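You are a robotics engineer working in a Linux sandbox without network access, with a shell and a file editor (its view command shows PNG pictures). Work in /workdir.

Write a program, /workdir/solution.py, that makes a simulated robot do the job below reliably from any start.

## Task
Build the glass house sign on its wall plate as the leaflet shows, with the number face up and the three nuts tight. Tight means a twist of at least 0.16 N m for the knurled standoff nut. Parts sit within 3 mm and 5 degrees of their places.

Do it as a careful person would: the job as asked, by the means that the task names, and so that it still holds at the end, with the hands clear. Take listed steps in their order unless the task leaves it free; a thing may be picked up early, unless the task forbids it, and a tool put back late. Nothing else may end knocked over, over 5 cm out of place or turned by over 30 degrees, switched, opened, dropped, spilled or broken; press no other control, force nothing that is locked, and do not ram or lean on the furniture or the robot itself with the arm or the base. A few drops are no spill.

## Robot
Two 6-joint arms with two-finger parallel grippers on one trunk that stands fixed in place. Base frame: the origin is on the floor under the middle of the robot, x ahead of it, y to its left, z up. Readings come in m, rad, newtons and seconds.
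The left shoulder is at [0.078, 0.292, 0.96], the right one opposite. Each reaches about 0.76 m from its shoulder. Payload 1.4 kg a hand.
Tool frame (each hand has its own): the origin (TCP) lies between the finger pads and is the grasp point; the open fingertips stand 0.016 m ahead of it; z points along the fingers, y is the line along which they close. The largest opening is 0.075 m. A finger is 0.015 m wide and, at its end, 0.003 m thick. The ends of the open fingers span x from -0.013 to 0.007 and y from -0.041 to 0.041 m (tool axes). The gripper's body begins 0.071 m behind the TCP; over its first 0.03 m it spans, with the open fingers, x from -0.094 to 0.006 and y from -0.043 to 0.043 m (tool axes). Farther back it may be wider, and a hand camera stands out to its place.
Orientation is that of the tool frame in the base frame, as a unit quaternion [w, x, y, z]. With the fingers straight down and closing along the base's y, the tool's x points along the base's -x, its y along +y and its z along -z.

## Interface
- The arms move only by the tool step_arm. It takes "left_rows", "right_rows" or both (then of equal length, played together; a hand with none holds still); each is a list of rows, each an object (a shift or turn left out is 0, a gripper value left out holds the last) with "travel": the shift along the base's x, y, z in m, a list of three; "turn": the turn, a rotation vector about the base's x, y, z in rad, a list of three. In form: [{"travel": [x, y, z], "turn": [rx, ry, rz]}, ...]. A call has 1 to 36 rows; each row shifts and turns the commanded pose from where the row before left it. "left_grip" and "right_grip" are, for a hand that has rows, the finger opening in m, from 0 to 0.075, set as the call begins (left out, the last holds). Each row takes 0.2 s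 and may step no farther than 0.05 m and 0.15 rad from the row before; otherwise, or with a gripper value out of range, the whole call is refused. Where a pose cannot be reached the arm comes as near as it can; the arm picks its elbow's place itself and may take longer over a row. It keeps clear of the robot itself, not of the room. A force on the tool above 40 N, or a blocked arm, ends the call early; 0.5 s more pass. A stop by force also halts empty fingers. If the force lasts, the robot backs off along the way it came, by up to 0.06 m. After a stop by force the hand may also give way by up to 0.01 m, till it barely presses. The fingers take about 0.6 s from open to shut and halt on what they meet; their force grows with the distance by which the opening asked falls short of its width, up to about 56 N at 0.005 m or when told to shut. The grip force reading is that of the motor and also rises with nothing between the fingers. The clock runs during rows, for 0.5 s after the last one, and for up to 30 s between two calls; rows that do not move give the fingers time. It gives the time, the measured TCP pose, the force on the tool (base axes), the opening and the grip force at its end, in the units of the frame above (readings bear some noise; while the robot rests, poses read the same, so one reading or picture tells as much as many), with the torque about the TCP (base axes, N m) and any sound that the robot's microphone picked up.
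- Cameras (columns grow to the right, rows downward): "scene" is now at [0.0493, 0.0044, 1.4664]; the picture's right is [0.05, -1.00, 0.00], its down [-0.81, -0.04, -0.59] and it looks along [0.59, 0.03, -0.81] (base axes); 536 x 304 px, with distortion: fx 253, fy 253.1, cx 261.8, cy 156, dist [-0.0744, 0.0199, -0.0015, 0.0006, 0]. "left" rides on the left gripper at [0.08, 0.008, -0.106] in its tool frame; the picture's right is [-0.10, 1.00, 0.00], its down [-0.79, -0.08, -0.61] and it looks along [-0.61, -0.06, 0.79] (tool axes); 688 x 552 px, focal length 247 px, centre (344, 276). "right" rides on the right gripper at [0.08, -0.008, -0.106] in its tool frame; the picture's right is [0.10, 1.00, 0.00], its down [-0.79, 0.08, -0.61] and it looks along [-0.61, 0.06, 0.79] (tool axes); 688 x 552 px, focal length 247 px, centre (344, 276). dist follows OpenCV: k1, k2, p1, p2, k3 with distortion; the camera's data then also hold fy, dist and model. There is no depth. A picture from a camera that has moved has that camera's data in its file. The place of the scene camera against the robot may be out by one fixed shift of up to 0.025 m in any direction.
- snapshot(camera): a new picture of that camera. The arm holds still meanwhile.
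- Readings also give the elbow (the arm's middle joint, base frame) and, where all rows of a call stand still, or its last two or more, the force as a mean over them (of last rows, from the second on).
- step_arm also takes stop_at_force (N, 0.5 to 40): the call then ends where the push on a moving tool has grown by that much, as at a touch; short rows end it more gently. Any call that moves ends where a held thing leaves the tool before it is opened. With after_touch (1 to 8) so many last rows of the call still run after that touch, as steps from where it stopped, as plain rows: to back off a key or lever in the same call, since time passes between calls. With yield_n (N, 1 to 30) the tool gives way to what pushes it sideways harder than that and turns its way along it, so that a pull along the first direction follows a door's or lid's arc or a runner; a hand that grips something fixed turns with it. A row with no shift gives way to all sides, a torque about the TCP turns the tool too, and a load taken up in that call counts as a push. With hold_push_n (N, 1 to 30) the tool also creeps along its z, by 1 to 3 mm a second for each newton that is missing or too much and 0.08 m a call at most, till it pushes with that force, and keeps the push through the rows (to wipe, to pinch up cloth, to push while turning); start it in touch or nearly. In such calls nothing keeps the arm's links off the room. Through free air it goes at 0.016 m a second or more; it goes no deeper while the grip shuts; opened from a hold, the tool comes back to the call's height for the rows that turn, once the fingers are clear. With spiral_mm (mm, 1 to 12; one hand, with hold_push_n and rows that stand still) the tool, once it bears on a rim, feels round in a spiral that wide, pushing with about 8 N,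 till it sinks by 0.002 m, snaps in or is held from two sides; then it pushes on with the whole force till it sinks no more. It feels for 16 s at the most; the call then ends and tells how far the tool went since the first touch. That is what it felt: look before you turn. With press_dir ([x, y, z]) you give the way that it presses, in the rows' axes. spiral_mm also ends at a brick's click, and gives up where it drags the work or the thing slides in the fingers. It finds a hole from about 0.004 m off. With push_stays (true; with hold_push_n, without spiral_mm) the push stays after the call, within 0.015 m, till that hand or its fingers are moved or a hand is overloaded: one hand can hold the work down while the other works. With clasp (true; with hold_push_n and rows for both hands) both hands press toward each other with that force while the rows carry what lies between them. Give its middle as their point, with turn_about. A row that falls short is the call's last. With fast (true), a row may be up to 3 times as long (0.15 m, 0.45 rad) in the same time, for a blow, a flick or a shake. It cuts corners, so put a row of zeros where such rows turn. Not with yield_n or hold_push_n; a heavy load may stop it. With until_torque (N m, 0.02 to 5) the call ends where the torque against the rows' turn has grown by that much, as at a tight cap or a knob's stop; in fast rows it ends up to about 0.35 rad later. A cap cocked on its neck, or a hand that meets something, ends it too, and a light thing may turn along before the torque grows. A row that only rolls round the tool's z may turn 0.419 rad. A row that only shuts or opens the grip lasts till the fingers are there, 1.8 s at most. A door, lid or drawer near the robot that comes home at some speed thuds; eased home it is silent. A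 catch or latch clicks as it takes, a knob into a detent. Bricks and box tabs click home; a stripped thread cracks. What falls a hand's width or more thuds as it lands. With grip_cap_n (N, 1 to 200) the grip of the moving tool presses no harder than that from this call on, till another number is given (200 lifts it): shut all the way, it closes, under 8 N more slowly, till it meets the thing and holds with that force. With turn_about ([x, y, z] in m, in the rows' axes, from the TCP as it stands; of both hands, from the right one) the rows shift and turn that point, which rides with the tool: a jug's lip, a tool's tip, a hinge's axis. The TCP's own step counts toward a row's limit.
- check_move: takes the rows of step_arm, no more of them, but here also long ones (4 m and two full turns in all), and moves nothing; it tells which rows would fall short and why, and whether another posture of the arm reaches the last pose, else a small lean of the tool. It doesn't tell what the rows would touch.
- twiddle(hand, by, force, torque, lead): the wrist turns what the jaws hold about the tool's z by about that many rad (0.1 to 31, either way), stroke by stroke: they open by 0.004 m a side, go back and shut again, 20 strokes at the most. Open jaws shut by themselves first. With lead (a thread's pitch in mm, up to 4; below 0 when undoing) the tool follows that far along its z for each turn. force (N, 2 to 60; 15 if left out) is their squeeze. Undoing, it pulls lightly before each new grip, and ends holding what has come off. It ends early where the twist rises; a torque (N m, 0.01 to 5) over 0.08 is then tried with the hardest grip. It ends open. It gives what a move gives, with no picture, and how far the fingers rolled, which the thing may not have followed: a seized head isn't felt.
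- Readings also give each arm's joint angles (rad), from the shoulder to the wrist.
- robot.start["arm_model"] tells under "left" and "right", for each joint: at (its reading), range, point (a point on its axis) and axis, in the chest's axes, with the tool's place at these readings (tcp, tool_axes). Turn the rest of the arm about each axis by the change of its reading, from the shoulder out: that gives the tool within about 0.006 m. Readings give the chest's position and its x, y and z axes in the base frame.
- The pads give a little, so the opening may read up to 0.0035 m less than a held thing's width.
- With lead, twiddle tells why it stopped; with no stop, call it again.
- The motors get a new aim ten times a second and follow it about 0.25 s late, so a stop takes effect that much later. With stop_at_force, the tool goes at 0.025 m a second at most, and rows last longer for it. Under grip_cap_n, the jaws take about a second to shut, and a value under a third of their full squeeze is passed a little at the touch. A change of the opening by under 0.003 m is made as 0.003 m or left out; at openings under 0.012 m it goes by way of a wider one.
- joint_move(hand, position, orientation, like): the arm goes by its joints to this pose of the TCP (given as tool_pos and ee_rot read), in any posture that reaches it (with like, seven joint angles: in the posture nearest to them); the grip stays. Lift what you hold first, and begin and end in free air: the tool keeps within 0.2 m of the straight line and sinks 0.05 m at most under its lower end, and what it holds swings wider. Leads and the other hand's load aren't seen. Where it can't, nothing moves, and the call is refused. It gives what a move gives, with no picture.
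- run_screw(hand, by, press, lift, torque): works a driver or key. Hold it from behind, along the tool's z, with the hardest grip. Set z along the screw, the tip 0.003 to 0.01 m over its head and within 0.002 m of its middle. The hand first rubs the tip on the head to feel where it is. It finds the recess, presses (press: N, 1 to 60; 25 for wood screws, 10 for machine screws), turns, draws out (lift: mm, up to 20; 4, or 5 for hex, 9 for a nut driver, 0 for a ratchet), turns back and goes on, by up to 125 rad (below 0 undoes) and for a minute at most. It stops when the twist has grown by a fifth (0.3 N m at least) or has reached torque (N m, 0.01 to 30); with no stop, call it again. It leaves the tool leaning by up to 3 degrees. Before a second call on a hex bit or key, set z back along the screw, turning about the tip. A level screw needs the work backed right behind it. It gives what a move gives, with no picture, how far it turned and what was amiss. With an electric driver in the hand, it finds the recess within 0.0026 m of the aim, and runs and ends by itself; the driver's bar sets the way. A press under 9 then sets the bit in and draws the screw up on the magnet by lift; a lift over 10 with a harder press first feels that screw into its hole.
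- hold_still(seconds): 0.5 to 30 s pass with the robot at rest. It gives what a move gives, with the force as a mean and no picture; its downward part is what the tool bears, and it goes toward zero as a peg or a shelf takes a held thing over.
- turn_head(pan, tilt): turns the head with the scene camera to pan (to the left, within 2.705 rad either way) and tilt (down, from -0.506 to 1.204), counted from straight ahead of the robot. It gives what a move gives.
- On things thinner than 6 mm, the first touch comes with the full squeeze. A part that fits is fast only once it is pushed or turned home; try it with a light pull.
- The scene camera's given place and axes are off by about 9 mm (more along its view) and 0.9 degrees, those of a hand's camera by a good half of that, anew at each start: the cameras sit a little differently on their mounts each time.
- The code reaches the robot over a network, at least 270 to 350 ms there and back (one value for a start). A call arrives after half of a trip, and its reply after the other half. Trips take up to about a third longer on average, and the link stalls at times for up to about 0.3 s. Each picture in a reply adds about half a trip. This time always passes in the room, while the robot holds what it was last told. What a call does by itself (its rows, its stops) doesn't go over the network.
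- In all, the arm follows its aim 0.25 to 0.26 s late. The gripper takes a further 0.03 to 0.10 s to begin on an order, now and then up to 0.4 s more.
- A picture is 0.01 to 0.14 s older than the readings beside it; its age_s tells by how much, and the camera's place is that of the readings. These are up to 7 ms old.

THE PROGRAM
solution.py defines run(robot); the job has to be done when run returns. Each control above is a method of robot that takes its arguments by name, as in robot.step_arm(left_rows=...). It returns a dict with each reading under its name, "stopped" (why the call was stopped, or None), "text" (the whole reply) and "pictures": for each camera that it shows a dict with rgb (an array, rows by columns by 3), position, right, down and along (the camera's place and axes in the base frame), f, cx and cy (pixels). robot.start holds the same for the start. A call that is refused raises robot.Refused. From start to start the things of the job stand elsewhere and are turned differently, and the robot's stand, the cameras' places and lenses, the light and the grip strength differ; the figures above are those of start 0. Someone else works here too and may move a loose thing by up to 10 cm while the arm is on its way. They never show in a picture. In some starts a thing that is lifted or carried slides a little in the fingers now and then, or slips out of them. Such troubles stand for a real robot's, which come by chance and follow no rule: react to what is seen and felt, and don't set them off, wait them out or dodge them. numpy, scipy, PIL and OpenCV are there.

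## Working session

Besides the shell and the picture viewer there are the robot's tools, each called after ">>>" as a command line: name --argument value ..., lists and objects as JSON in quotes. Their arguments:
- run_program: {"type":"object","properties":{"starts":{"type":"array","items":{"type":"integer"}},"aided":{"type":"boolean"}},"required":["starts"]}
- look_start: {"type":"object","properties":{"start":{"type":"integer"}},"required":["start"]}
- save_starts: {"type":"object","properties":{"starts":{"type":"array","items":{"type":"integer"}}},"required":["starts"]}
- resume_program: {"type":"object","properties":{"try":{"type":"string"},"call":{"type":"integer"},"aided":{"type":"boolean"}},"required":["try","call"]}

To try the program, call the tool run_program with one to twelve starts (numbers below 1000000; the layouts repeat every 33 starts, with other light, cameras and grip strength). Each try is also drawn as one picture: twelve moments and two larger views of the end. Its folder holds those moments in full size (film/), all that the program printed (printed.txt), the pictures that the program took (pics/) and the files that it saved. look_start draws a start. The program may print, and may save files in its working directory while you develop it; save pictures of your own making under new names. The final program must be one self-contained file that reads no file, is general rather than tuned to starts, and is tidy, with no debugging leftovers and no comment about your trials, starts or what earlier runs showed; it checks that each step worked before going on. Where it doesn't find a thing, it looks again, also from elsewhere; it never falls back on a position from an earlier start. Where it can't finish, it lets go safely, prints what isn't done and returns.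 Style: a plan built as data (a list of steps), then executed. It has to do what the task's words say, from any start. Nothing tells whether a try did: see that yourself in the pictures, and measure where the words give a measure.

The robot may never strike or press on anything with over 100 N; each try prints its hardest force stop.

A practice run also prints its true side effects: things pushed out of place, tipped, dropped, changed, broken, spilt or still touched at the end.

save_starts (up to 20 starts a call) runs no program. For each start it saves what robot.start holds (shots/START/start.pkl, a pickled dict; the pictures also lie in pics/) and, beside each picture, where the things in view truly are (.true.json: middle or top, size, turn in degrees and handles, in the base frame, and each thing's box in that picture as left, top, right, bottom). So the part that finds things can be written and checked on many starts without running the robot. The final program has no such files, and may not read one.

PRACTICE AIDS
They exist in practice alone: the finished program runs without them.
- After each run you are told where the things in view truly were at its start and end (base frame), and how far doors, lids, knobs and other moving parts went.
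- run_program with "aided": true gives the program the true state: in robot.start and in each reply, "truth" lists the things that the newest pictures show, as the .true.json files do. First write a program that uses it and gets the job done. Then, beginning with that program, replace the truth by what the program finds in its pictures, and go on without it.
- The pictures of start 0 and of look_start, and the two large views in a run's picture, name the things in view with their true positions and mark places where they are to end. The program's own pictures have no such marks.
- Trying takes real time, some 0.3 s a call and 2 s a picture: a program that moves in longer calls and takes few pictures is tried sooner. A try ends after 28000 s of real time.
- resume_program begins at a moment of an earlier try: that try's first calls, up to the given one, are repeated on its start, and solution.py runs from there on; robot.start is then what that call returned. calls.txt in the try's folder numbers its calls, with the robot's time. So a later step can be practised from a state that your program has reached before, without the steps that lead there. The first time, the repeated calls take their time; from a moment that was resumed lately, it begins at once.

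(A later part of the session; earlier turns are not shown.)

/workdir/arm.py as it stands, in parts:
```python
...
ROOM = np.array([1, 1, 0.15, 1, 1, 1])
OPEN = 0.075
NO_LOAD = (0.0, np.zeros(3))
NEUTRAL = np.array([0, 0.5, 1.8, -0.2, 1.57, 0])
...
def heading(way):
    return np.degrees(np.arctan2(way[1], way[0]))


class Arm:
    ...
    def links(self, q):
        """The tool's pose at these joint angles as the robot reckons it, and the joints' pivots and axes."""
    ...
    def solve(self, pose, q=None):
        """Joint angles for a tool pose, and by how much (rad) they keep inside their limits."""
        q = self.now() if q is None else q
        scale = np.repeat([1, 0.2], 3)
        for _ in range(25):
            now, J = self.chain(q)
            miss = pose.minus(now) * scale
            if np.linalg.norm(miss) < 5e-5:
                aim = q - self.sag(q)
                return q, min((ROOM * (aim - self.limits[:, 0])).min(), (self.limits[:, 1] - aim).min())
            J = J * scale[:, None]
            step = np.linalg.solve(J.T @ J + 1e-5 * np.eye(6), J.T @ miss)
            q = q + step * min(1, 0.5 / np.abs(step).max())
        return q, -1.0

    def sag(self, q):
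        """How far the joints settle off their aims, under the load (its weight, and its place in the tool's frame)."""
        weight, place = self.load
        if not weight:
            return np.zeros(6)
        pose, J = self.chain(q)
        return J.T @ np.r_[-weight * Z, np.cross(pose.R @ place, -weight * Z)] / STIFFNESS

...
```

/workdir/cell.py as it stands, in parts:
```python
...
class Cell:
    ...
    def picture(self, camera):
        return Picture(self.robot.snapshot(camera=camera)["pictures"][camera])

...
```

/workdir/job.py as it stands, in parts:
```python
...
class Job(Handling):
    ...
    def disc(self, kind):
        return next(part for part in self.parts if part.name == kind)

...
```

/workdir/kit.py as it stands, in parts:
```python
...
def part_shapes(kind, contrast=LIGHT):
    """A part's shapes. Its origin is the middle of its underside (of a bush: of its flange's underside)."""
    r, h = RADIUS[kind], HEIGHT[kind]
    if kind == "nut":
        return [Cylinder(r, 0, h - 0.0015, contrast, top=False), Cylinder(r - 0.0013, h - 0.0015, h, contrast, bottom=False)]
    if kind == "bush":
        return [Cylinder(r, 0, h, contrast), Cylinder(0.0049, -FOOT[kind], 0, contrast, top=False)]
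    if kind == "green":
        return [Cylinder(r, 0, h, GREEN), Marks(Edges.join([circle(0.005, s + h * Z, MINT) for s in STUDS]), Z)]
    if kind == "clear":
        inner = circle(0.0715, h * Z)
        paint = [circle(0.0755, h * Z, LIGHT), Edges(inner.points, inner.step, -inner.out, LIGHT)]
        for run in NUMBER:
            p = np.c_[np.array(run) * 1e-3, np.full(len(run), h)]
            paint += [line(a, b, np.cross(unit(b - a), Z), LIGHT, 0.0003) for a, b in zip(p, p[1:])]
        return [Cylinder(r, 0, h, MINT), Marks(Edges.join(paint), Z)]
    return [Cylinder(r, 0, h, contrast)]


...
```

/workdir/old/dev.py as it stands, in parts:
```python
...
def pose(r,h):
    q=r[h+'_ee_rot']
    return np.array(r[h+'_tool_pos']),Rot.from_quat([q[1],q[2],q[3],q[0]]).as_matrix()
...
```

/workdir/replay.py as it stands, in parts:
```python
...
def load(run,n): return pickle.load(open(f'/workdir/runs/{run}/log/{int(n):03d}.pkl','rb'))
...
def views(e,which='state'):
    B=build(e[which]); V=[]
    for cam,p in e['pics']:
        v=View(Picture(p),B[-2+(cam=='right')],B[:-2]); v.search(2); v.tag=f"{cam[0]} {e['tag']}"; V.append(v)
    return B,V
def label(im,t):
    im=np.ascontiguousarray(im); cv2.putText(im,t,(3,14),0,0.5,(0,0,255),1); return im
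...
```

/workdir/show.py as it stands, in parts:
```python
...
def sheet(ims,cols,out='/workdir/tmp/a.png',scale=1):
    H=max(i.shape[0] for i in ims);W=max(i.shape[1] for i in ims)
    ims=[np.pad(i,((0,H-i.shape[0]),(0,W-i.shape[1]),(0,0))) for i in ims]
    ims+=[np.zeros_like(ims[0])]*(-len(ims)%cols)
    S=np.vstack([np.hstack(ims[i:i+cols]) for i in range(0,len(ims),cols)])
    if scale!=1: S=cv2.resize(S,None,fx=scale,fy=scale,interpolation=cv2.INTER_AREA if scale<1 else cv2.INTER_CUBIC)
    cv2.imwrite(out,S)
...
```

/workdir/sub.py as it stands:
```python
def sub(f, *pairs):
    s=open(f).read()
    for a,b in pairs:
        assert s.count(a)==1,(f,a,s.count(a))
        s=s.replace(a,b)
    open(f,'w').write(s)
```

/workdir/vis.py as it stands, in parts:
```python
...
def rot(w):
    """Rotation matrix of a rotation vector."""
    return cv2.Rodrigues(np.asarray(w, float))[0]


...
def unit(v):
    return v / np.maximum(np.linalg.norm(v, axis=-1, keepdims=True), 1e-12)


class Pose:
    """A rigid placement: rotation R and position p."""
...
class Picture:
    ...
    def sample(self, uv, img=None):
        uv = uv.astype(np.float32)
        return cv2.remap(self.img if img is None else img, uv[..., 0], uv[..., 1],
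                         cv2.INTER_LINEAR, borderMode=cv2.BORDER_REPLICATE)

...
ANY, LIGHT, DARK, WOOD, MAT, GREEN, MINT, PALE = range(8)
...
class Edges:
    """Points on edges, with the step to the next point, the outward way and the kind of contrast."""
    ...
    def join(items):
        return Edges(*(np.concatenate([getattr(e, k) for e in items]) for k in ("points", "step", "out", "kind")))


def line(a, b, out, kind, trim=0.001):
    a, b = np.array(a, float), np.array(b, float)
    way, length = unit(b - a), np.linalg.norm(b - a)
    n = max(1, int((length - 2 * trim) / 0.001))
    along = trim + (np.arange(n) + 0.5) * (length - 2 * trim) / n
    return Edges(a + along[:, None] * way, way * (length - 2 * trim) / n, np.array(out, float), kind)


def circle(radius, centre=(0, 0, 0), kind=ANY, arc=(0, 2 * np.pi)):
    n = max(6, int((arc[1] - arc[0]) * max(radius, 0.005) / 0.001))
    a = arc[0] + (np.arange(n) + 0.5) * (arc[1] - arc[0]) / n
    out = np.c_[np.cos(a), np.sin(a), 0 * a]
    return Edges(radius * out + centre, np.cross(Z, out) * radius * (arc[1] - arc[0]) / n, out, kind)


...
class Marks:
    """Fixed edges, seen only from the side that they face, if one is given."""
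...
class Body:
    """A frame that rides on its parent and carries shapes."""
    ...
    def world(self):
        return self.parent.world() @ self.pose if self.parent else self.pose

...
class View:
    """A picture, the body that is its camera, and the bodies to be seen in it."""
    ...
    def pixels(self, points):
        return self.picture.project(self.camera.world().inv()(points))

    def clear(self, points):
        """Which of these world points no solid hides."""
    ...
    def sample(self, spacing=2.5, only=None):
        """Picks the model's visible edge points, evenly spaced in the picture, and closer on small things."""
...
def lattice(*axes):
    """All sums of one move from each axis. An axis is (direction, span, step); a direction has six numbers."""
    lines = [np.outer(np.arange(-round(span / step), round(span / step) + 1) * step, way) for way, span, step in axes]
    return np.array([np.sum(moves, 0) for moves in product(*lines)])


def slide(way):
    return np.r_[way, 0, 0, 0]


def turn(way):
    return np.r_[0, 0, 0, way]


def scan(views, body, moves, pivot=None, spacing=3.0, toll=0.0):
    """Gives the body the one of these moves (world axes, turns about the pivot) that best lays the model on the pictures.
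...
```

```bash
cd /workdir && export OMP_NUM_THREADS=1 && python - <<'EOF'
from sub import sub
sub('arm.py',('''                aim = q - self.sag(q)
                return q, min((ROOM * (aim - self.limits[:, 0])).min(), (self.limits[:, 1] - aim).min())''',
'''                aim, wrist = q - self.sag(q), self.links(q)[1][3]
                return q, min(*ROOM * (aim - self.limits[:, 0]), *self.limits[:, 1] - aim, 4 * (wrist - TRUNK)[::2].max())'''),
('''OPEN = 0.075
''','''# The wrist has to stay ahead of this point or above it, or it meets the trunk.
TRUNK = np.array([0.207, 0, 0.92])
OPEN = 0.075
'''),
('"""Joint angles for a tool pose, and by how much (rad) they keep inside their limits."""','"""Joint angles for a tool pose, and by how much (rad) they keep inside their limits and off the trunk."""'))
sub('kit.py',('''        paint = [circle(0.0755, h * Z, LIGHT), Edges(inner.points, inner.step, -inner.out, LIGHT)]
''','''        ring, number = [circle(0.0755, h * Z, LIGHT), Edges(inner.points, inner.step, -inner.out, LIGHT)], []
'''),('paint += [line(a','number += [line(a'),('Marks(Edges.join(paint), Z)]','Marks(Edges.join(ring), Z), Marks(Edges.join(number), Z)]'),
('''Its origin is the middle of its underside (of a bush: of its flange's underside)."""''','''Its origin is the middle of its underside (of a bush: of its flange's underside).

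    The last shape of a disc shows how it is turned."""'''))
EOF
cat >> find.py <<'EOF'


def find_turn(views, disc, span):
    """Turns a disc about its axis, by up to span rad, so that its holes or its number fall on the pictures."""
    marks = Body("marks", Pose(), disc, disc.shapes[-1:])
    scan([View(view.picture, view.camera, view.bodies + [marks]) for view in views], marks,
         lattice((turn(disc.world().R[:, 2]), span, 0.01)), spacing=2, toll=0.12)
    disc.pose = disc.pose @ marks.pose
EOF
cat > t_turn.py <<'EOF'
import sys,glob
from replay import *
from find import *
for s in sys.argv[2:]:
  run='021_start'+s; out=[]
  for f in sorted(glob.glob(f'runs/{run}/log/*.pkl')):
    e=pickle.load(open(f,'rb'))
    if not (e['tag'].startswith('disc') or e['tag'] in('over','aim','fed','peer')): continue
    B,V=views(e)
    d=[b for b in B if b.name==sys.argv[1]]
    if not d: continue
    d=d[0]; n=int(f[-7:-4])
    if e['tag'] in('over','aim','fed') and d.parent.name not in('left','right'): continue
    if any(b.name==('short' if sys.argv[1]=='green' else 'bush') and b.parent.name=='plate' for b in B if b.parent): break
    if e['tag'].startswith('disc') and min(np.linalg.norm(v.camera.parent.world().p-d.world().p) for v in V)>0.16: continue
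    T=[t for t in e['truth'] if sys.argv[1] in t['name']]
    if not T: continue
    ty=T[0]['yaw']+90; p0=d.pose; h0=heading(d.world().R[:,0])-heading(B[0].world().R[:,0]); res=[]
    for off in (0,-7,5):
        d.pose=p0@Pose(0*X,rot(np.radians(ty-h0+off)*Z)); find_turn(V,d,0.3); res.append('%.0f'%(heading(d.world().R[:,0])-heading(B[0].world().R[:,0])-ty))
    out.append(f"{n}{e['tag'].split()[-1]}({h0-ty:.0f}):"+'/'.join(res))
  print(s,' '.join(out[:26]))
EOF
(python t_turn.py green 1 26 0 3 > tmp/g.txt &  python t_turn.py green 4 7 17 31 > tmp/h.txt; wait); cat tmp/g.txt tmp/h.txt
```

```text
1 17peer(0):0/-0/-0 18peer(0):-0/-0/0 25hover(0):-0/-7/5 26near(0):-0/-7/5 27at(-7):-0/-7/5 28peer(-8):-0/-7/5 29peer(-8):-0/-0/-0 30hover(-8):0/-7/5 31near(-8):-0/-7/5 32at(-8):-0/-7/5 33up(-8):-0/-7/5 34over(-8):0/-1/-1 35aim(-8):-0/-1/-0 36fed(-7):0/-1/0 37aim(-7):-0/-1/-0 38aim(-8):-0/-1/-1 39fed(-8):0/-1/-0 40aim(-8):-0/-1/-0 41aim(-7):-0/-1/-0 42aim(-8):-0/-1/-1 43aim(-8):-0/-1/-1 44fed(-7):0/-1/-0 45aim(-7):-0/-1/-0 46aim(-7):-0/-1/-0 47fed(-7):-0/-1/-0 48aim(-6):-0/-1/-0
26 22hover(-0):0/-1/-1 23near(-0):0/-7/5 24at(-0):-0/-7/5 25peer(1):-0/-7/5 26peer(1):9/-7/5 27hover(1):-0/-7/5 28near(1):-0/-7/5 29at(-0):-0/-7/5 30peer(-1):-10/-7/-10 31peer(-0):0/1/1 32hover(-0):-0/-3/5 33near(-0):-0/-7/5 34at(5):0/-7/5
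0 22hover(-0):0/-7/5 23near(-0):-0/-7/5 24at(-0):-0/-7/5 25up(1):-0/-7/5 26over(1):0/-7/5 27aim(2):-7/-7/5 28aim(1):-7/-7/5 29fed(1):-0/2/2 30low(1):-0/1/1 31low(1):-0/0/1 32low(1):0/-0/-0 33low(2):0/1/1 34done(1):-0/-0/0
3 23hover(-0):-0/-0/-0 24near(-0):-0/-7/5 25at(-0):-0/-7/5 26up(-0):0/-7/5 27over(0):0/-7/5 28aim(0):-0/-7/5 29fed(-0):0/-4/-4 30low(-0):0/-0/-0 31low(-0):0/-0/-0 32low(-0):0/-0/-1 33low(-0):0/-0/-1 34low(-0):-0/-0/-0 35done(0):-0/-0/-1
4 22hover(0):-0/1/1 23near(0):0/-7/5 24at(0):0/-7/5 25up(0):0/-7/5 26over(1):8/-7/5 27aim(1):9/-7/9 28fed(1):-0/-7/5 29low(1):-0/-0/0 30low(1):-0/1/0 31low(1):-0/1/-0 32low(0):-0/0/-1 33done(1):-0/0/0
7 23hover(-0):-0/-1/-0 24near(-0):-0/-7/5 25at(-0):-0/-7/5 26peer(-0):0/1/1 27peer(-0):4/4/5 28hover(-0):-5/-7/5 29near(-0):-0/-7/5 30at(-0):-0/-7/5 31up(0):-0/-7/5 32over(-0):0/-1/-0 33aim(-0):-0/-0/-0 34fed(-1):0/-0/-0 35low(-1):0/-0/-0 36low(-0):0/0/0 37low(-0):-0/0/0 38low(0):-0/1/0 39low(0):0/1/1 40low(-0):0/0/0 41done(-0):0/0/0
17 24hover(-0):-0/-1/0 25near(-0):0/-7/5 26at(-0):0/-7/5 27up(-0):0/-7/5 28over(0):-0/0/0 29aim(0):-0/0/0 30aim(0):0/1/1 31aim(0):0/0/1 32fed(0):0/-0/-0 33low(1):-0/0/1 34low(1):-0/2/2 35done(1):-0/0/2
31 22hover(-0):0/-7/5 23near(-0):-0/-7/5 24at(-0):-0/-7/5 25up(-0):0/-7/5 26over(-0):-0/-7/5 27aim(-0):0/-7/5 28aim(-0):0/-7/5 29aim(-0):-0/-7/5 30fed(-0):0/-3/1 31low(1):-0/0/0 32low(0):-0/0/0 33low(1):-0/0/0 34low(1):-0/0/1 35done(0):0/-0/1
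```

```bash
cd /workdir && export OMP_NUM_THREADS=1 && cat > t_holes.py <<'EOF'
import sys
from replay import *
ims=[]
for a in sys.argv[1:]:
    s,n=a.split(':'); e=load('021_start'+s,n); B,V=views(e)
    d=[b for b in B if b.name=='green'][0]
    for v in V:
        if abs(unit(v.camera.world().p-d.world().p)[2])<0.2: continue
        c=v.pixels(d.world().p); w=0.075*247/np.linalg.norm(v.camera.world().p-d.world().p)*1.15
        im=cv2.getRectSubPix((v.picture.img*255).astype(np.uint8),(int(2*w),int(2*w)),(float(c[0]),float(c[1])))
        ims.append(label(cv2.resize(im,(400,400),interpolation=cv2.INTER_CUBIC),a+' '+v.tag))
sheet(ims,4)
EOF
python t_holes.py 1:28 1:29 1:35 26:25 26:26 26:30 0:27 4:27 7:27 31:28 3:28 4:22
```

```text
(no output)
```

View /workdir/tmp/a.png

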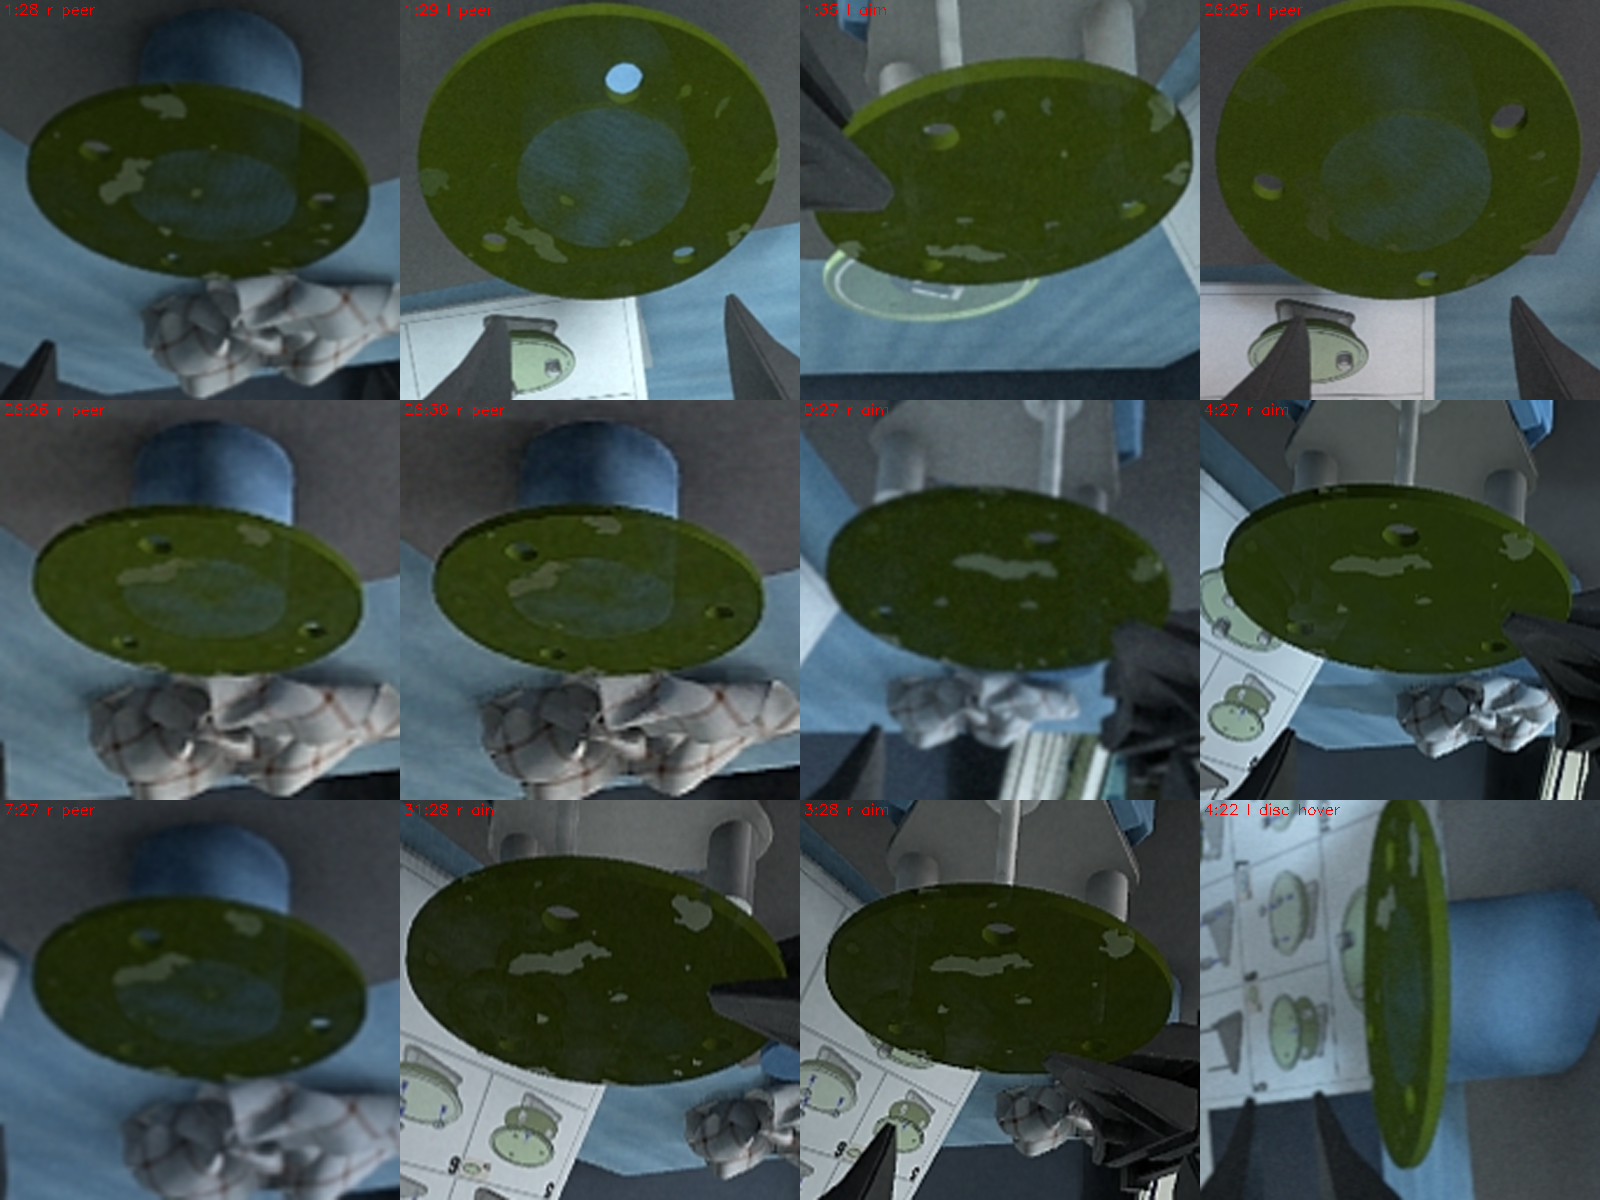

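```bash
cd /workdir && export OMP_NUM_THREADS=1 && cat > t_turn2.py <<'EOF'
import sys,glob
from replay import *
from find import *
h=0.005
def prof(V,d,shapes,angles):
    out=[]
    for a in angles:
        m=Body('m',Pose(0*X,rot(a*Z)),d,shapes)
        W=[View(v.picture,v.camera,[b for b in v.bodies if b is not d]+[m]) for v in V]
        out.append(scan(W,m,lattice((slide(X),0.0007,0.0007),(slide(Y),0.0007,0.0007)),spacing=1))
    return np.array(out)
def region(V,d,angles):
    tot=np.zeros(len(angles))
    for v in V:
        if unit(v.camera.world().p-d.world().p)[2]<0.2: continue
        img=cv2.GaussianBlur(v.picture.img,(0,0),0.8); 
        for s in STUDS:
            P=np.array([d.world()(rot(a*Z)@s+h/2*Z) for a in angles])
            W=View(v.picture,v.camera,[b for b in v.bodies if b is not d]); ok=W.clear(P)
            ring=np.array([d.world()(rot(a*Z)@s+h*Z+0.0075*np.c_[np.cos(np.arange(10)*.628),np.sin(np.arange(10)*.628),np.zeros(10)]) for a in angles])
            c=v.picture.sample(v.pixels(P)[:,None],img)[:,0]; r=v.picture.sample(v.pixels(ring),img)
            dist=np.sort(np.linalg.norm(c[:,None]-r,axis=2)/(0.1+r.mean(2)),1)[:,1]
            tot+=np.tanh(dist/0.3)*ok
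    return tot/3
A=np.radians(np.arange(-20,20.1,1))
SH={'any':[Marks(Edges.join([circle(0.005,s+h*Z,ANY) for s in STUDS]),Z)]}
for s in sys.argv[1:]:
  run='021_start'+s; out=[]
  for f in sorted(glob.glob(f'runs/{run}/log/*.pkl'))[:48]:
    e=pickle.load(open(f,'rb'))
    if not e['tag'] in('over','aim','peer'): continue
    B,V=views(e)
    d=[b for b in B if b.name=='green']
    if not d: continue
    d=d[0]; n=int(f[-7:-4])
    if e['tag'] in('over','aim') and d.parent.name not in('left','right'): continue
    if e['tag']=='peer' and np.linalg.norm(V[0].camera.parent.world().p-d.world().p)>0.25: continue
    T=[t for t in e['truth'] if 'green' in t['name']]
    ty=T[0]['yaw']+90; h0=heading(d.world().R[:,0])-heading(B[0].world().R[:,0])
    d.pose=d.pose@Pose(0*X,rot(np.radians(ty-h0)*Z)); res=[]
    for p in (prof(V,d,SH['any'],A),region(V,d,A)):
        near=np.abs(A)<np.radians(2.5); far=np.abs(A)>np.radians(4.5)
        res.append('%3.0f %.2f %.2f'%(np.degrees(A[p.argmax()]),p[near].max(),p[far].max()))
    print(s,n,e['tag'],'el %.0f'%max(np.degrees(np.arcsin(unit(v.camera.world().p-d.world().p)[2])) for v in V),' | '.join(res))
    if n>36: break
EOF
(python t_turn2.py 1 26 0 3 2 6 > tmp/g.txt &  python t_turn2.py 4 7 17 31 8 28 > tmp/h.txt; wait); paste tmp/g.txt tmp/h.txt
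```

```text
1 17 peer el 19   0 0.76 0.58 |   3 0.45 0.45	4 26 over el 23  -1 0.57 0.44 |   2 0.58 0.40
1 18 peer el 18  -1 0.53 0.44 |   2 0.37 0.36	4 27 aim el 28   0 0.65 0.43 |  -2 0.54 0.49
1 28 peer el 30   1 0.64 0.57 |   0 0.97 0.47	7 26 peer el 45   1 0.76 0.43 |  -1 0.99 0.79
1 29 peer el 45   0 0.89 0.47 |   0 1.00 0.83	7 27 peer el 29   1 0.63 0.59 |  -1 0.71 0.63
1 34 over el 21  -1 0.63 0.42 |   0 0.73 0.39	7 32 over el 22   0 0.67 0.42 |   2 0.65 0.41
1 35 aim el 28   0 0.68 0.48 |   1 0.84 0.44	7 33 aim el 28   0 0.74 0.50 |  -1 0.98 0.57
1 37 aim el 27   0 0.66 0.46 |   2 0.86 0.41	17 28 over el 22   0 0.68 0.45 |   0 0.59 0.28
26 25 peer el 45   1 0.73 0.45 |   0 0.98 0.84	17 29 aim el 27   0 0.76 0.53 |  -1 0.89 0.52
26 26 peer el 28  -3 0.58 0.55 |   1 0.73 0.68	17 30 aim el 28   0 0.74 0.54 |   0 0.86 0.53
26 30 peer el 28   2 0.59 0.45 |  -2 0.54 0.43	17 31 aim el 28   0 0.75 0.54 |  -1 0.88 0.53
26 31 peer el 45   0 0.77 0.46 |  -1 0.93 0.86	31 26 over el 23   0 0.43 0.35 |  -4 0.48 0.46
0 26 over el 23  -3 0.45 0.44 |  -1 0.53 0.31	31 27 aim el 27  -1 0.46 0.38 |  -1 0.78 0.53
0 27 aim el 27  -4 0.45 0.47 |   1 0.74 0.54	31 28 aim el 27  -1 0.44 0.34 |  -5 0.52 0.58
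0 28 aim el 27  -5 0.48 0.53 |   0 0.73 0.56	31 29 aim el 28  -1 0.45 0.39 |  -3 0.73 0.60
3 27 over el 23  -1 0.47 0.43 |   2 0.44 0.40	8 28 over el 23  -3 0.42 0.36 |   1 0.43 0.34
3 28 aim el 27  -1 0.50 0.38 |  -5 0.43 0.51	8 29 aim el 28  -3 0.45 0.46 |  -1 0.81 0.46
2 27 over el 21   0 0.62 0.45 |   2 0.60 0.41	8 30 aim el 28  -3 0.46 0.47 |   0 0.75 0.60
2 28 aim el 27   0 0.73 0.57 |   1 0.86 0.63	28 25 over el 22  -2 0.42 0.36 |   2 0.52 0.37
2 29 aim el 27   0 0.74 0.57 |   0 0.87 0.69	28 26 aim el 27   0 0.49 0.37 |  -1 0.69 0.53
2 30 aim el 28   0 0.72 0.61 |   1 0.83 0.59	
6 27 over el 22  -3 0.45 0.42 |   0 0.49 0.35	
6 28 aim el 26   0 0.46 0.41 |  -1 0.73 0.43	
6 29 aim el 27   0 0.46 0.42 |  -1 0.74 0.46	
```

```bash
cd /workdir && export OMP_NUM_THREADS=1 && echo "start1 green" && python t_disc5.py runs/021_start1/ck_05.pkl green > tmp/g.txt & cd /workdir; export OMP_NUM_THREADS=1; python t_disc5.py runs/021_start26/ck_05.pkl green > tmp/h.txt; wait; paste tmp/g.txt /dev/null; echo; echo start26; cat tmp/h.txt
```

```text
start1 green
l -90  -85 .c .c .c .c .c .c .c .c .c .c .r	
l -90  -80 .c .c .c .c .c .c .c .c .c .c .r	
l -90  -75 xc .c .c .c .c .c .c .. .. .. rr	
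l -90  -70 -c -c -c -c .c .c .. -. .. .. ..	
l -90  -65 8c 8c 5c 2c -c -. -. .. .. .. ..	
l -90  -60 8c 8c 8c 8c 1. .. .. .. .. .. ..	
l -90  -55 8c 8c 6c 0. .. .. .. .. .. .. ..	
l -90  -50 6x 3x -. .. .. .. .. .. .. .. ..	
l -90  -45 0x -. .. .. .. .. .. .. .. .. ..	
l -90   -5 .. .. .. .. .. .. .. .. .. .. .r	
l -90    0 .. .. .. .. .. .. .. .. .. .c .r	
l -90    5 .. .. .. .. .. .. .. .. .c .c .r	
l -90   10 .. .. .. .. .. .. .. .c .c .c .r	
l -90   15 .. .. .. .. .. .. .c .c .c .c .r	
l -90   20 .. .. .. .. .. .- .c .c .c .c .r	
l -90   25 .. .. .. .. .- .0 .c .c .c .c .r	
l -90   30 .. .. .. .- .- .- .c .c .c .c .r	
l -90   35 .c .c .. .. .. .. .. .. .. .c .r	
l -90   50 .. .. .. .. .. .. .. .. .. c. r.	
l -90   55 .. .. .. .. .. .. .. .. .. x. r.	
l 90  -85 .r .c .c .c .c .. .. .. .. .. ..	
l 90  -80 .r .c .c .c .. .. .. .. .. .. ..	
l 90  -75 rr .c .- .. .. .. .. .. .. .. ..	
l 90  -70 rr -c -. .. .. .. .. .. .. .. ..	
l 90  -65 .r .. .. .. .. .. .. .. .. .. ..	
l 90  -25 .. .. .. .. .. .. .. .. .. .. .c	
l 90  -20 .. .. .. .. .. .. .. .. .. .c .c	
l 90  -15 .. .. .. .. .. .. .. .. .c .c .c	
l 90  -10 .. .. .. .. .. .. .. .- .c .c .c	
l 90   -5 .. .. .. .. .. .. .- .c .c .c .c	
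l 90    0 .. .. .. .. .. .- .3 .c .c .c .c	
l 90    5 .r .. .. .. .- .4 .8 .c .c .c .c	
l 90   10 .r .c .c .1 .4 .8 .8 .c .c .c .c	
l 90   15 .r .c .c .4 .8 .8 .8 .c .c .c .c	
l 90   20 .r .c .c .7 .6 .7 .c .c .c .c .c	
l 90   25 .r .c .7 .6 .5 .0 .c .c .c .c xc	
l 90   30 .r .c .2 .- .. .. .. .. cc cc cc	
l 90   35 .r .. .. .. .. .. .. c. c. c. cc	
l 90   40 .. .. .. .. .. .. c. c. c. c. c.	
l 90   45 .. .. .. .. .. c. c. c. c. c. c.	
l 90   50 .. .. .. .. x. c. c. c. c. c. c.	
l 90   55 .. .. .. x. .. .. .. c. .. c. c.	
r -90  -35 .x .x .. .. .. .. .. .. .. .c .r	
r -90  -30 .c .x .c .c .c .- .- .- .2 .c .r	
r -90  -25 .c .6 .c .c .c .0 .4 .6 .8 .c .r	
r -90  -20 .c .c .c .c .c .7 .7 .7 .c .c .r	
r -90  -15 .c .c .c .c .8 .8 .7 .4 .c .c .r	
r -90  -10 .c .c .c .c .8 .8 .3 .1 .c .c .r	
r -90   -5 .c .c .c .c .8 .4 .0 .c .c .c .r	
r -90    0 .c .c .c .c .4 .- .. .. .. .. .r	
r -90    5 .c .c .c .4 .- .. 6. 8. 8. 8. r.	
r -90   10 .c .c .c .- .. 7. 8. 8. 8. 8. r.	
r -90   15 .c .c .c .. 8. 7. c. 8. 8. 8. r.	
r -90   20 .c .c .. 6. 7. 8. c. 8. 8. 8. r.	
r -90   25 .c .. 7. 8. 8. c. c. x. 8. c. r.	
r -90   30 .. 7. 8. 8. c. c. c. x. c. c. r.	
r -90   35 7. 8. 8. 8. c. c. c. c. c. c. r.	
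r -90   40 8. 8. 8. 8. c. c. c. c. c. c. r.	
r -90   45 8. 8. 8. 8. c. c. c. c. c. x. r.	
r -90   50 8. 8. 8. c. c. c. c. c. c. x. r.	
r -90   55 8. 8. 8. c. c. c. c. c. x. x. r.	
r -90   60 8. 8. c. c. c. c. c. c. c. c. rr	
r -90   65 8. 8. c. c. c. c. c. c. c. cc rr	
r -90   70 8. c. c. c. c. x. c. c. cc cc rr	
r -90   75 8. c. c. c. c. c. c. c. cc cc rr	
r -90   80 c. c. c. c. c. c. c. cc cc cc rr	
r -90   85 c. c. c. c. c. c. cc cc cc cc rr	
r 90  -35 .r .c .. .. .. .. .. .. .. .c .c	
r 90  -30 .r .c .c .c .c .- .- .- .- .. ..	
r 90  -25 .r .c .c .c .c .0 .- .. .. c. c.	
r 90  -20 .r .c .c .c .c .- .. c. c. c. x.	
r 90  -15 .r .c .c .c .c .. c. c. c. c. 8.	
r 90  -10 .r .c .c .c .. c. c. c. c. 8. 8.	
r 90   -5 .r .c .c .. 8. c. c. c. c. 8. 8.	
r 90    0 .r .c .. 8. c. c. c. c. 8. 8. 8.	
r 90    5 .r .. 7. c. c. c. c. c. 8. 8. 8.	
r 90   10 .r 7. 8. c. c. c. c. c. 8. x. x.	
r 90   15 r. 8. 8. x. c. c. c. x. x. x. x.	
r 90   20 r. 8. 8. 8. c. c. c. x. x. x. x.	
r 90   25 r. 8. 8. 8. c. c. c. x. c. c. x.	
r 90   30 r. 8. 8. 8. c. c. x. c. c. c. c.	
r 90   35 r. 8. 8. 8. c. c. x. c. c. c. c.	
r 90   40 r. 8. 8. 8. c. x. c. c. c. c. cc	
r 90   45 r. 8. 8. 8. x. c. c. c. c. c. cc	
r 90   50 r. 8. 8. 8. x. c. c. c. c. cc cc	
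r 90   55 r. 8. 8. x. c. c. c. c. cc cc cc	
r 90   60 r. 8. 8. c. c. c. c. cc cc cc cc	
r 90   65 r. c. c. c. c. c. cc cc cc cc cc	
r 90   70 rr c. c. c. cc cc cc cc cc cc .c	
r 90   75 rr cc cc cc cc cc cc cc cc .c .c	
r 90   80 rr cc cc cc cc cc cc cc .c .c .c	
r 90   85 rr cc cc cc cc cc cc .c .c .c .c	

start26
l -90  -85 .c .c .c .c .c .c .c .c .c .c .r
l -90  -80 .c .c .c .c .c .c .c .c .c .. .r
l -90  -75 .c .c .c .c .c .c .c .. .. .. ..
l -90  -70 .c .c .c .c .c .c .. .. .. .. ..
l -90  -65 .c .c .c .c .c .. .. .. .. .. ..
l -90  -60 -c -c .c .. .. .. .. .. .. .. ..
l -90  -55 7c 3c 0. -. -. .. -. .. .. .. ..
l -90  -50 8c 8. 7. 4. -. -. .. .. .. .. ..
l -90  -45 8. 8. 8. 4. -. .. .. .. .. .. ..
l -90  -40 8. 7. 2. -. .. .. .. .. .. .. ..
l -90  -35 2. 0. -. .. .. .. .. .. .. .. ..
l -90  -30 -. .. .. .. .. .. .. .. .. .. ..
l -90   25 .. .. .. .. .. .. .. .. .. .c .r
l -90   30 .. .. .. .. .. .. .. .. .c .c .r
l -90   35 .. .. .. .. .. .. .. .c .c .c .r
l -90   40 .. .. .. .. .. .. .. .c .c .c .r
l -90   65 .. .. .. .. .. .. .. .. .. c. r.
l -90   70 .. .. .. .. .. .. .. .. c. c. r.
l -90   75 .. .. .. .. .. .. .. .. .. .. r.
l 90  -85 .r .c .c .c .. .. .. .. .. .. ..
l 90  -80 .r .c .c .. .. .. .. .. .. .. ..
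l 90  -75 .r .c .. .. .. .. .. .. .. .. ..
l 90  -60 r. -. .. .. .. .. .. .. .. .. ..
l 90  -55 r. -. .. .. .. .. .. .. .. .. ..
l 90    0 .. .. .. .. .. .. .. .. .. .. .c
l 90    5 .. .. .. .. .. .. .. .. .. .c .c
l 90   10 .. .. .. .. .. .. .. .. .c .c .c
l 90   15 .. .. .. .. .. .. .. .c .c .c .c
l 90   20 .. .. .. .. .. .- .c .c .c .c .c
l 90   25 .. .. .. .. .- .2 .c .c .c .c .c
l 90   30 .. .. .. .- .2 .3 .c .c .c .c .c
l 90   35 .r .c .- .- .- .- .c .c .c .c .c
l 90   40 .r .c .. .- .. .. .. .c .. .c cc
l 90   45 .. .. .. .. .. .. .. .. c. cc c.
l 90   50 .. .. .. .. .. .. .. c. c. c. c.
l 90   55 .. .. .. .. .. .. c. c. c. c. c.
l 90   60 .. .. .. .. .. c. c. c. c. c. c.
l 90   65 .. .. .. c. .. .. .. c. c. c. c.
l 90   70 .. .. .. .. .. .. .. .. c. .. c.
l 90   75 .. .. .. .. .. .. .. .. .. .. c.
r -90  -30 .. .. .. .. .. .. .. .. .. .. .r
r -90  -25 .. .. .. .. .. .. .. .- .0 .c .r
r -90  -20 .. .. .. .. .c .- .3 .6 .c .c .r
r -90  -15 .. .. .. .c .6 .7 .8 .8 .c .c .r
r -90  -10 .. .c .c .c .8 .8 .8 .8 .c .c .r
r -90   -5 .c .c .c .c .8 .8 .8 .c .c .c .r
r -90    0 .c .c .c .c .8 .4 .8 .c .c .c .r
r -90    5 .c .c .c .8 .8 .3 .5 .c .c .c .r
r -90   10 .c .c .c .6 .6 .2 .2 .c .c .c .r
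r -90   15 .c .c .c .8 .3 .0 .c .c .c .c .r
r -90   20 .c .c .c .8 .1 .- .c .c .c .c .r
r -90   25 .c .c .8 .8 .0 .- .c .c .c .c .r
r -90   30 .c .c .8 .3 .- .. .. .. .c .c .r
r -90   35 .c .c .5 .- .. .. c. c. .. .c .r
r -90   40 .c .c .0 .. .. c. c. c. .. .c .r
r -90   45 .c .2 .- .. c. c. c. c. c. .c .r
r -90   50 .c .- .. c. c. c. c. c. cc .c .r
r -90   55 .c .- x. c. c. c. c. c. cc .c .r
r -90   60 .c .. c. c. c. c. c. c. cc .c .r
r -90   65 .c .. c. c. c. c. c. c- .c .c .r
r -90   70 .- c. c. c. c. x. c. cc .c .c .r
r -90   75 .- c. c. c. c. c. cc cc .c .c .r
r -90   80 .- c. c. c. c. cc cc .c .c .c .r
r -90   85 .- c- c. c. cc cc cc .c .c .c .r
r 90  -30 .r .. .. .. .. .. .. .. .. .. .c
r 90  -25 .r .c .c .c .c .- .- .- .1 .c .c
r 90  -20 .r .c .c .c .c .- .0 .2 .c .c .c
r 90  -15 .r .c .c .c .c .8 .1 .- .c .c .c
r 90  -10 .r .c .c .c .8 .6 .0 .- .c .c .c
r 90   -5 .r .c .c .c .8 .4 .- .- .c .c .c
r 90    0 .r .c .c .c .8 .3 .- .c .. .c .c
r 90    5 .r .c .c .c .4 .- .. .. .. .. .c
r 90   10 .r .c .c .5 .- .. .. c. 6. .. .c
r 90   15 .r .c .c .0 .. .. c. x. x. x. .c
r 90   20 .r .c .c .- .. c. c. x. x. x. .c
r 90   25 .r .c .0 .. c. c. c. x. c. c. .c
r 90   30 .r .c .- .. c. c. x. c. c. cc .c
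r 90   35 .r .c .- x. c. c. x. c. c. cc .c
r 90   40 .r .c .. x. c. x. c. c. cc cc .c
r 90   45 .r .c x. x. x. c. c. c. cc .c .c
r 90   50 .r .c x. x. x. c. c. cc cc .c .c
r 90   55 .r .c 6c x. c. c. cc cc .c .c .c
r 90   60 .r .c 7c cc cc cc cc cc .c .c .c
r 90   65 .r .c cc cc cc cc cc .c .c .c .c
r 90   70 .r .c .c cc cc cc .c .c .c .c .c
r 90   75 .r .c .c .c .c .c .c .c .c .c .c
r 90   80 .r .c .c .c .c .c .c .c .c .c .c
r 90   85 .r .c .c .c .c .c .c .c .c .c .c
```

```bash
cd /workdir; ls; wc -l vis.py kit.py arm.py find.py cell.py job.py solution.py; cat solution.py
```

```text
__pycache__
arm.py
cell.py
dev_solution.py
devlog.py
find.py
job.py
kit.py
m0.py
old
pics
replay.py
runs
shots
show.py
solution.py
start0
sub.py
t_block.py
t_body.py
t_bush.py
t_disc.py
t_disc2.py
t_disc3.py
t_disc4.py
t_disc5.py
t_dry.py
t_find.py
t_find2.py
t_fing.py
t_gauge.py
t_gauge2.py
t_gauge3.py
t_holes.py
t_look.py
t_meet.py
t_out.py
t_shift.py
t_turn.py
t_turn2.py
tmp
vis.py
   462 vis.py
   140 kit.py
   210 arm.py
    81 find.py
   304 cell.py
   778 job.py
    29 solution.py
  2004 total
import os, sys, traceback
os.environ["OMP_NUM_THREADS"] = "1"
sys.path.insert(0, "/workdir")
import job
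from job import *


def screw(c, stud):
    k = int(abs(sum(c.robot.start["left_joint angles"]) + sum(c.robot.start["right_joint angles"])) * 1000)
    STATE["aside"] = (0.008, 0.012, 0.016, 0.022)[(k + stud) % 4]
    STATE["rounds"] = 5
    note("ASIDE", STATE["aside"])
    try:
        c.screw_on(stud)
    except Trouble as t:
        if "come tight" not in str(t):
            raise
        note("NOT TIGHT")
        c.grip(c.arms[0], AJAR, wait=1); c.grip(c.arms[1], AJAR, wait=3)


def run(robot):
    for i, step in enumerate(PLAN):
        if step[1] is Job.screw_on:
            PLAN[i] = (step[0], screw, step[2])
    try:
        job.run(Spy(robot))
    except Exception:
        note(traceback.format_exc())
```

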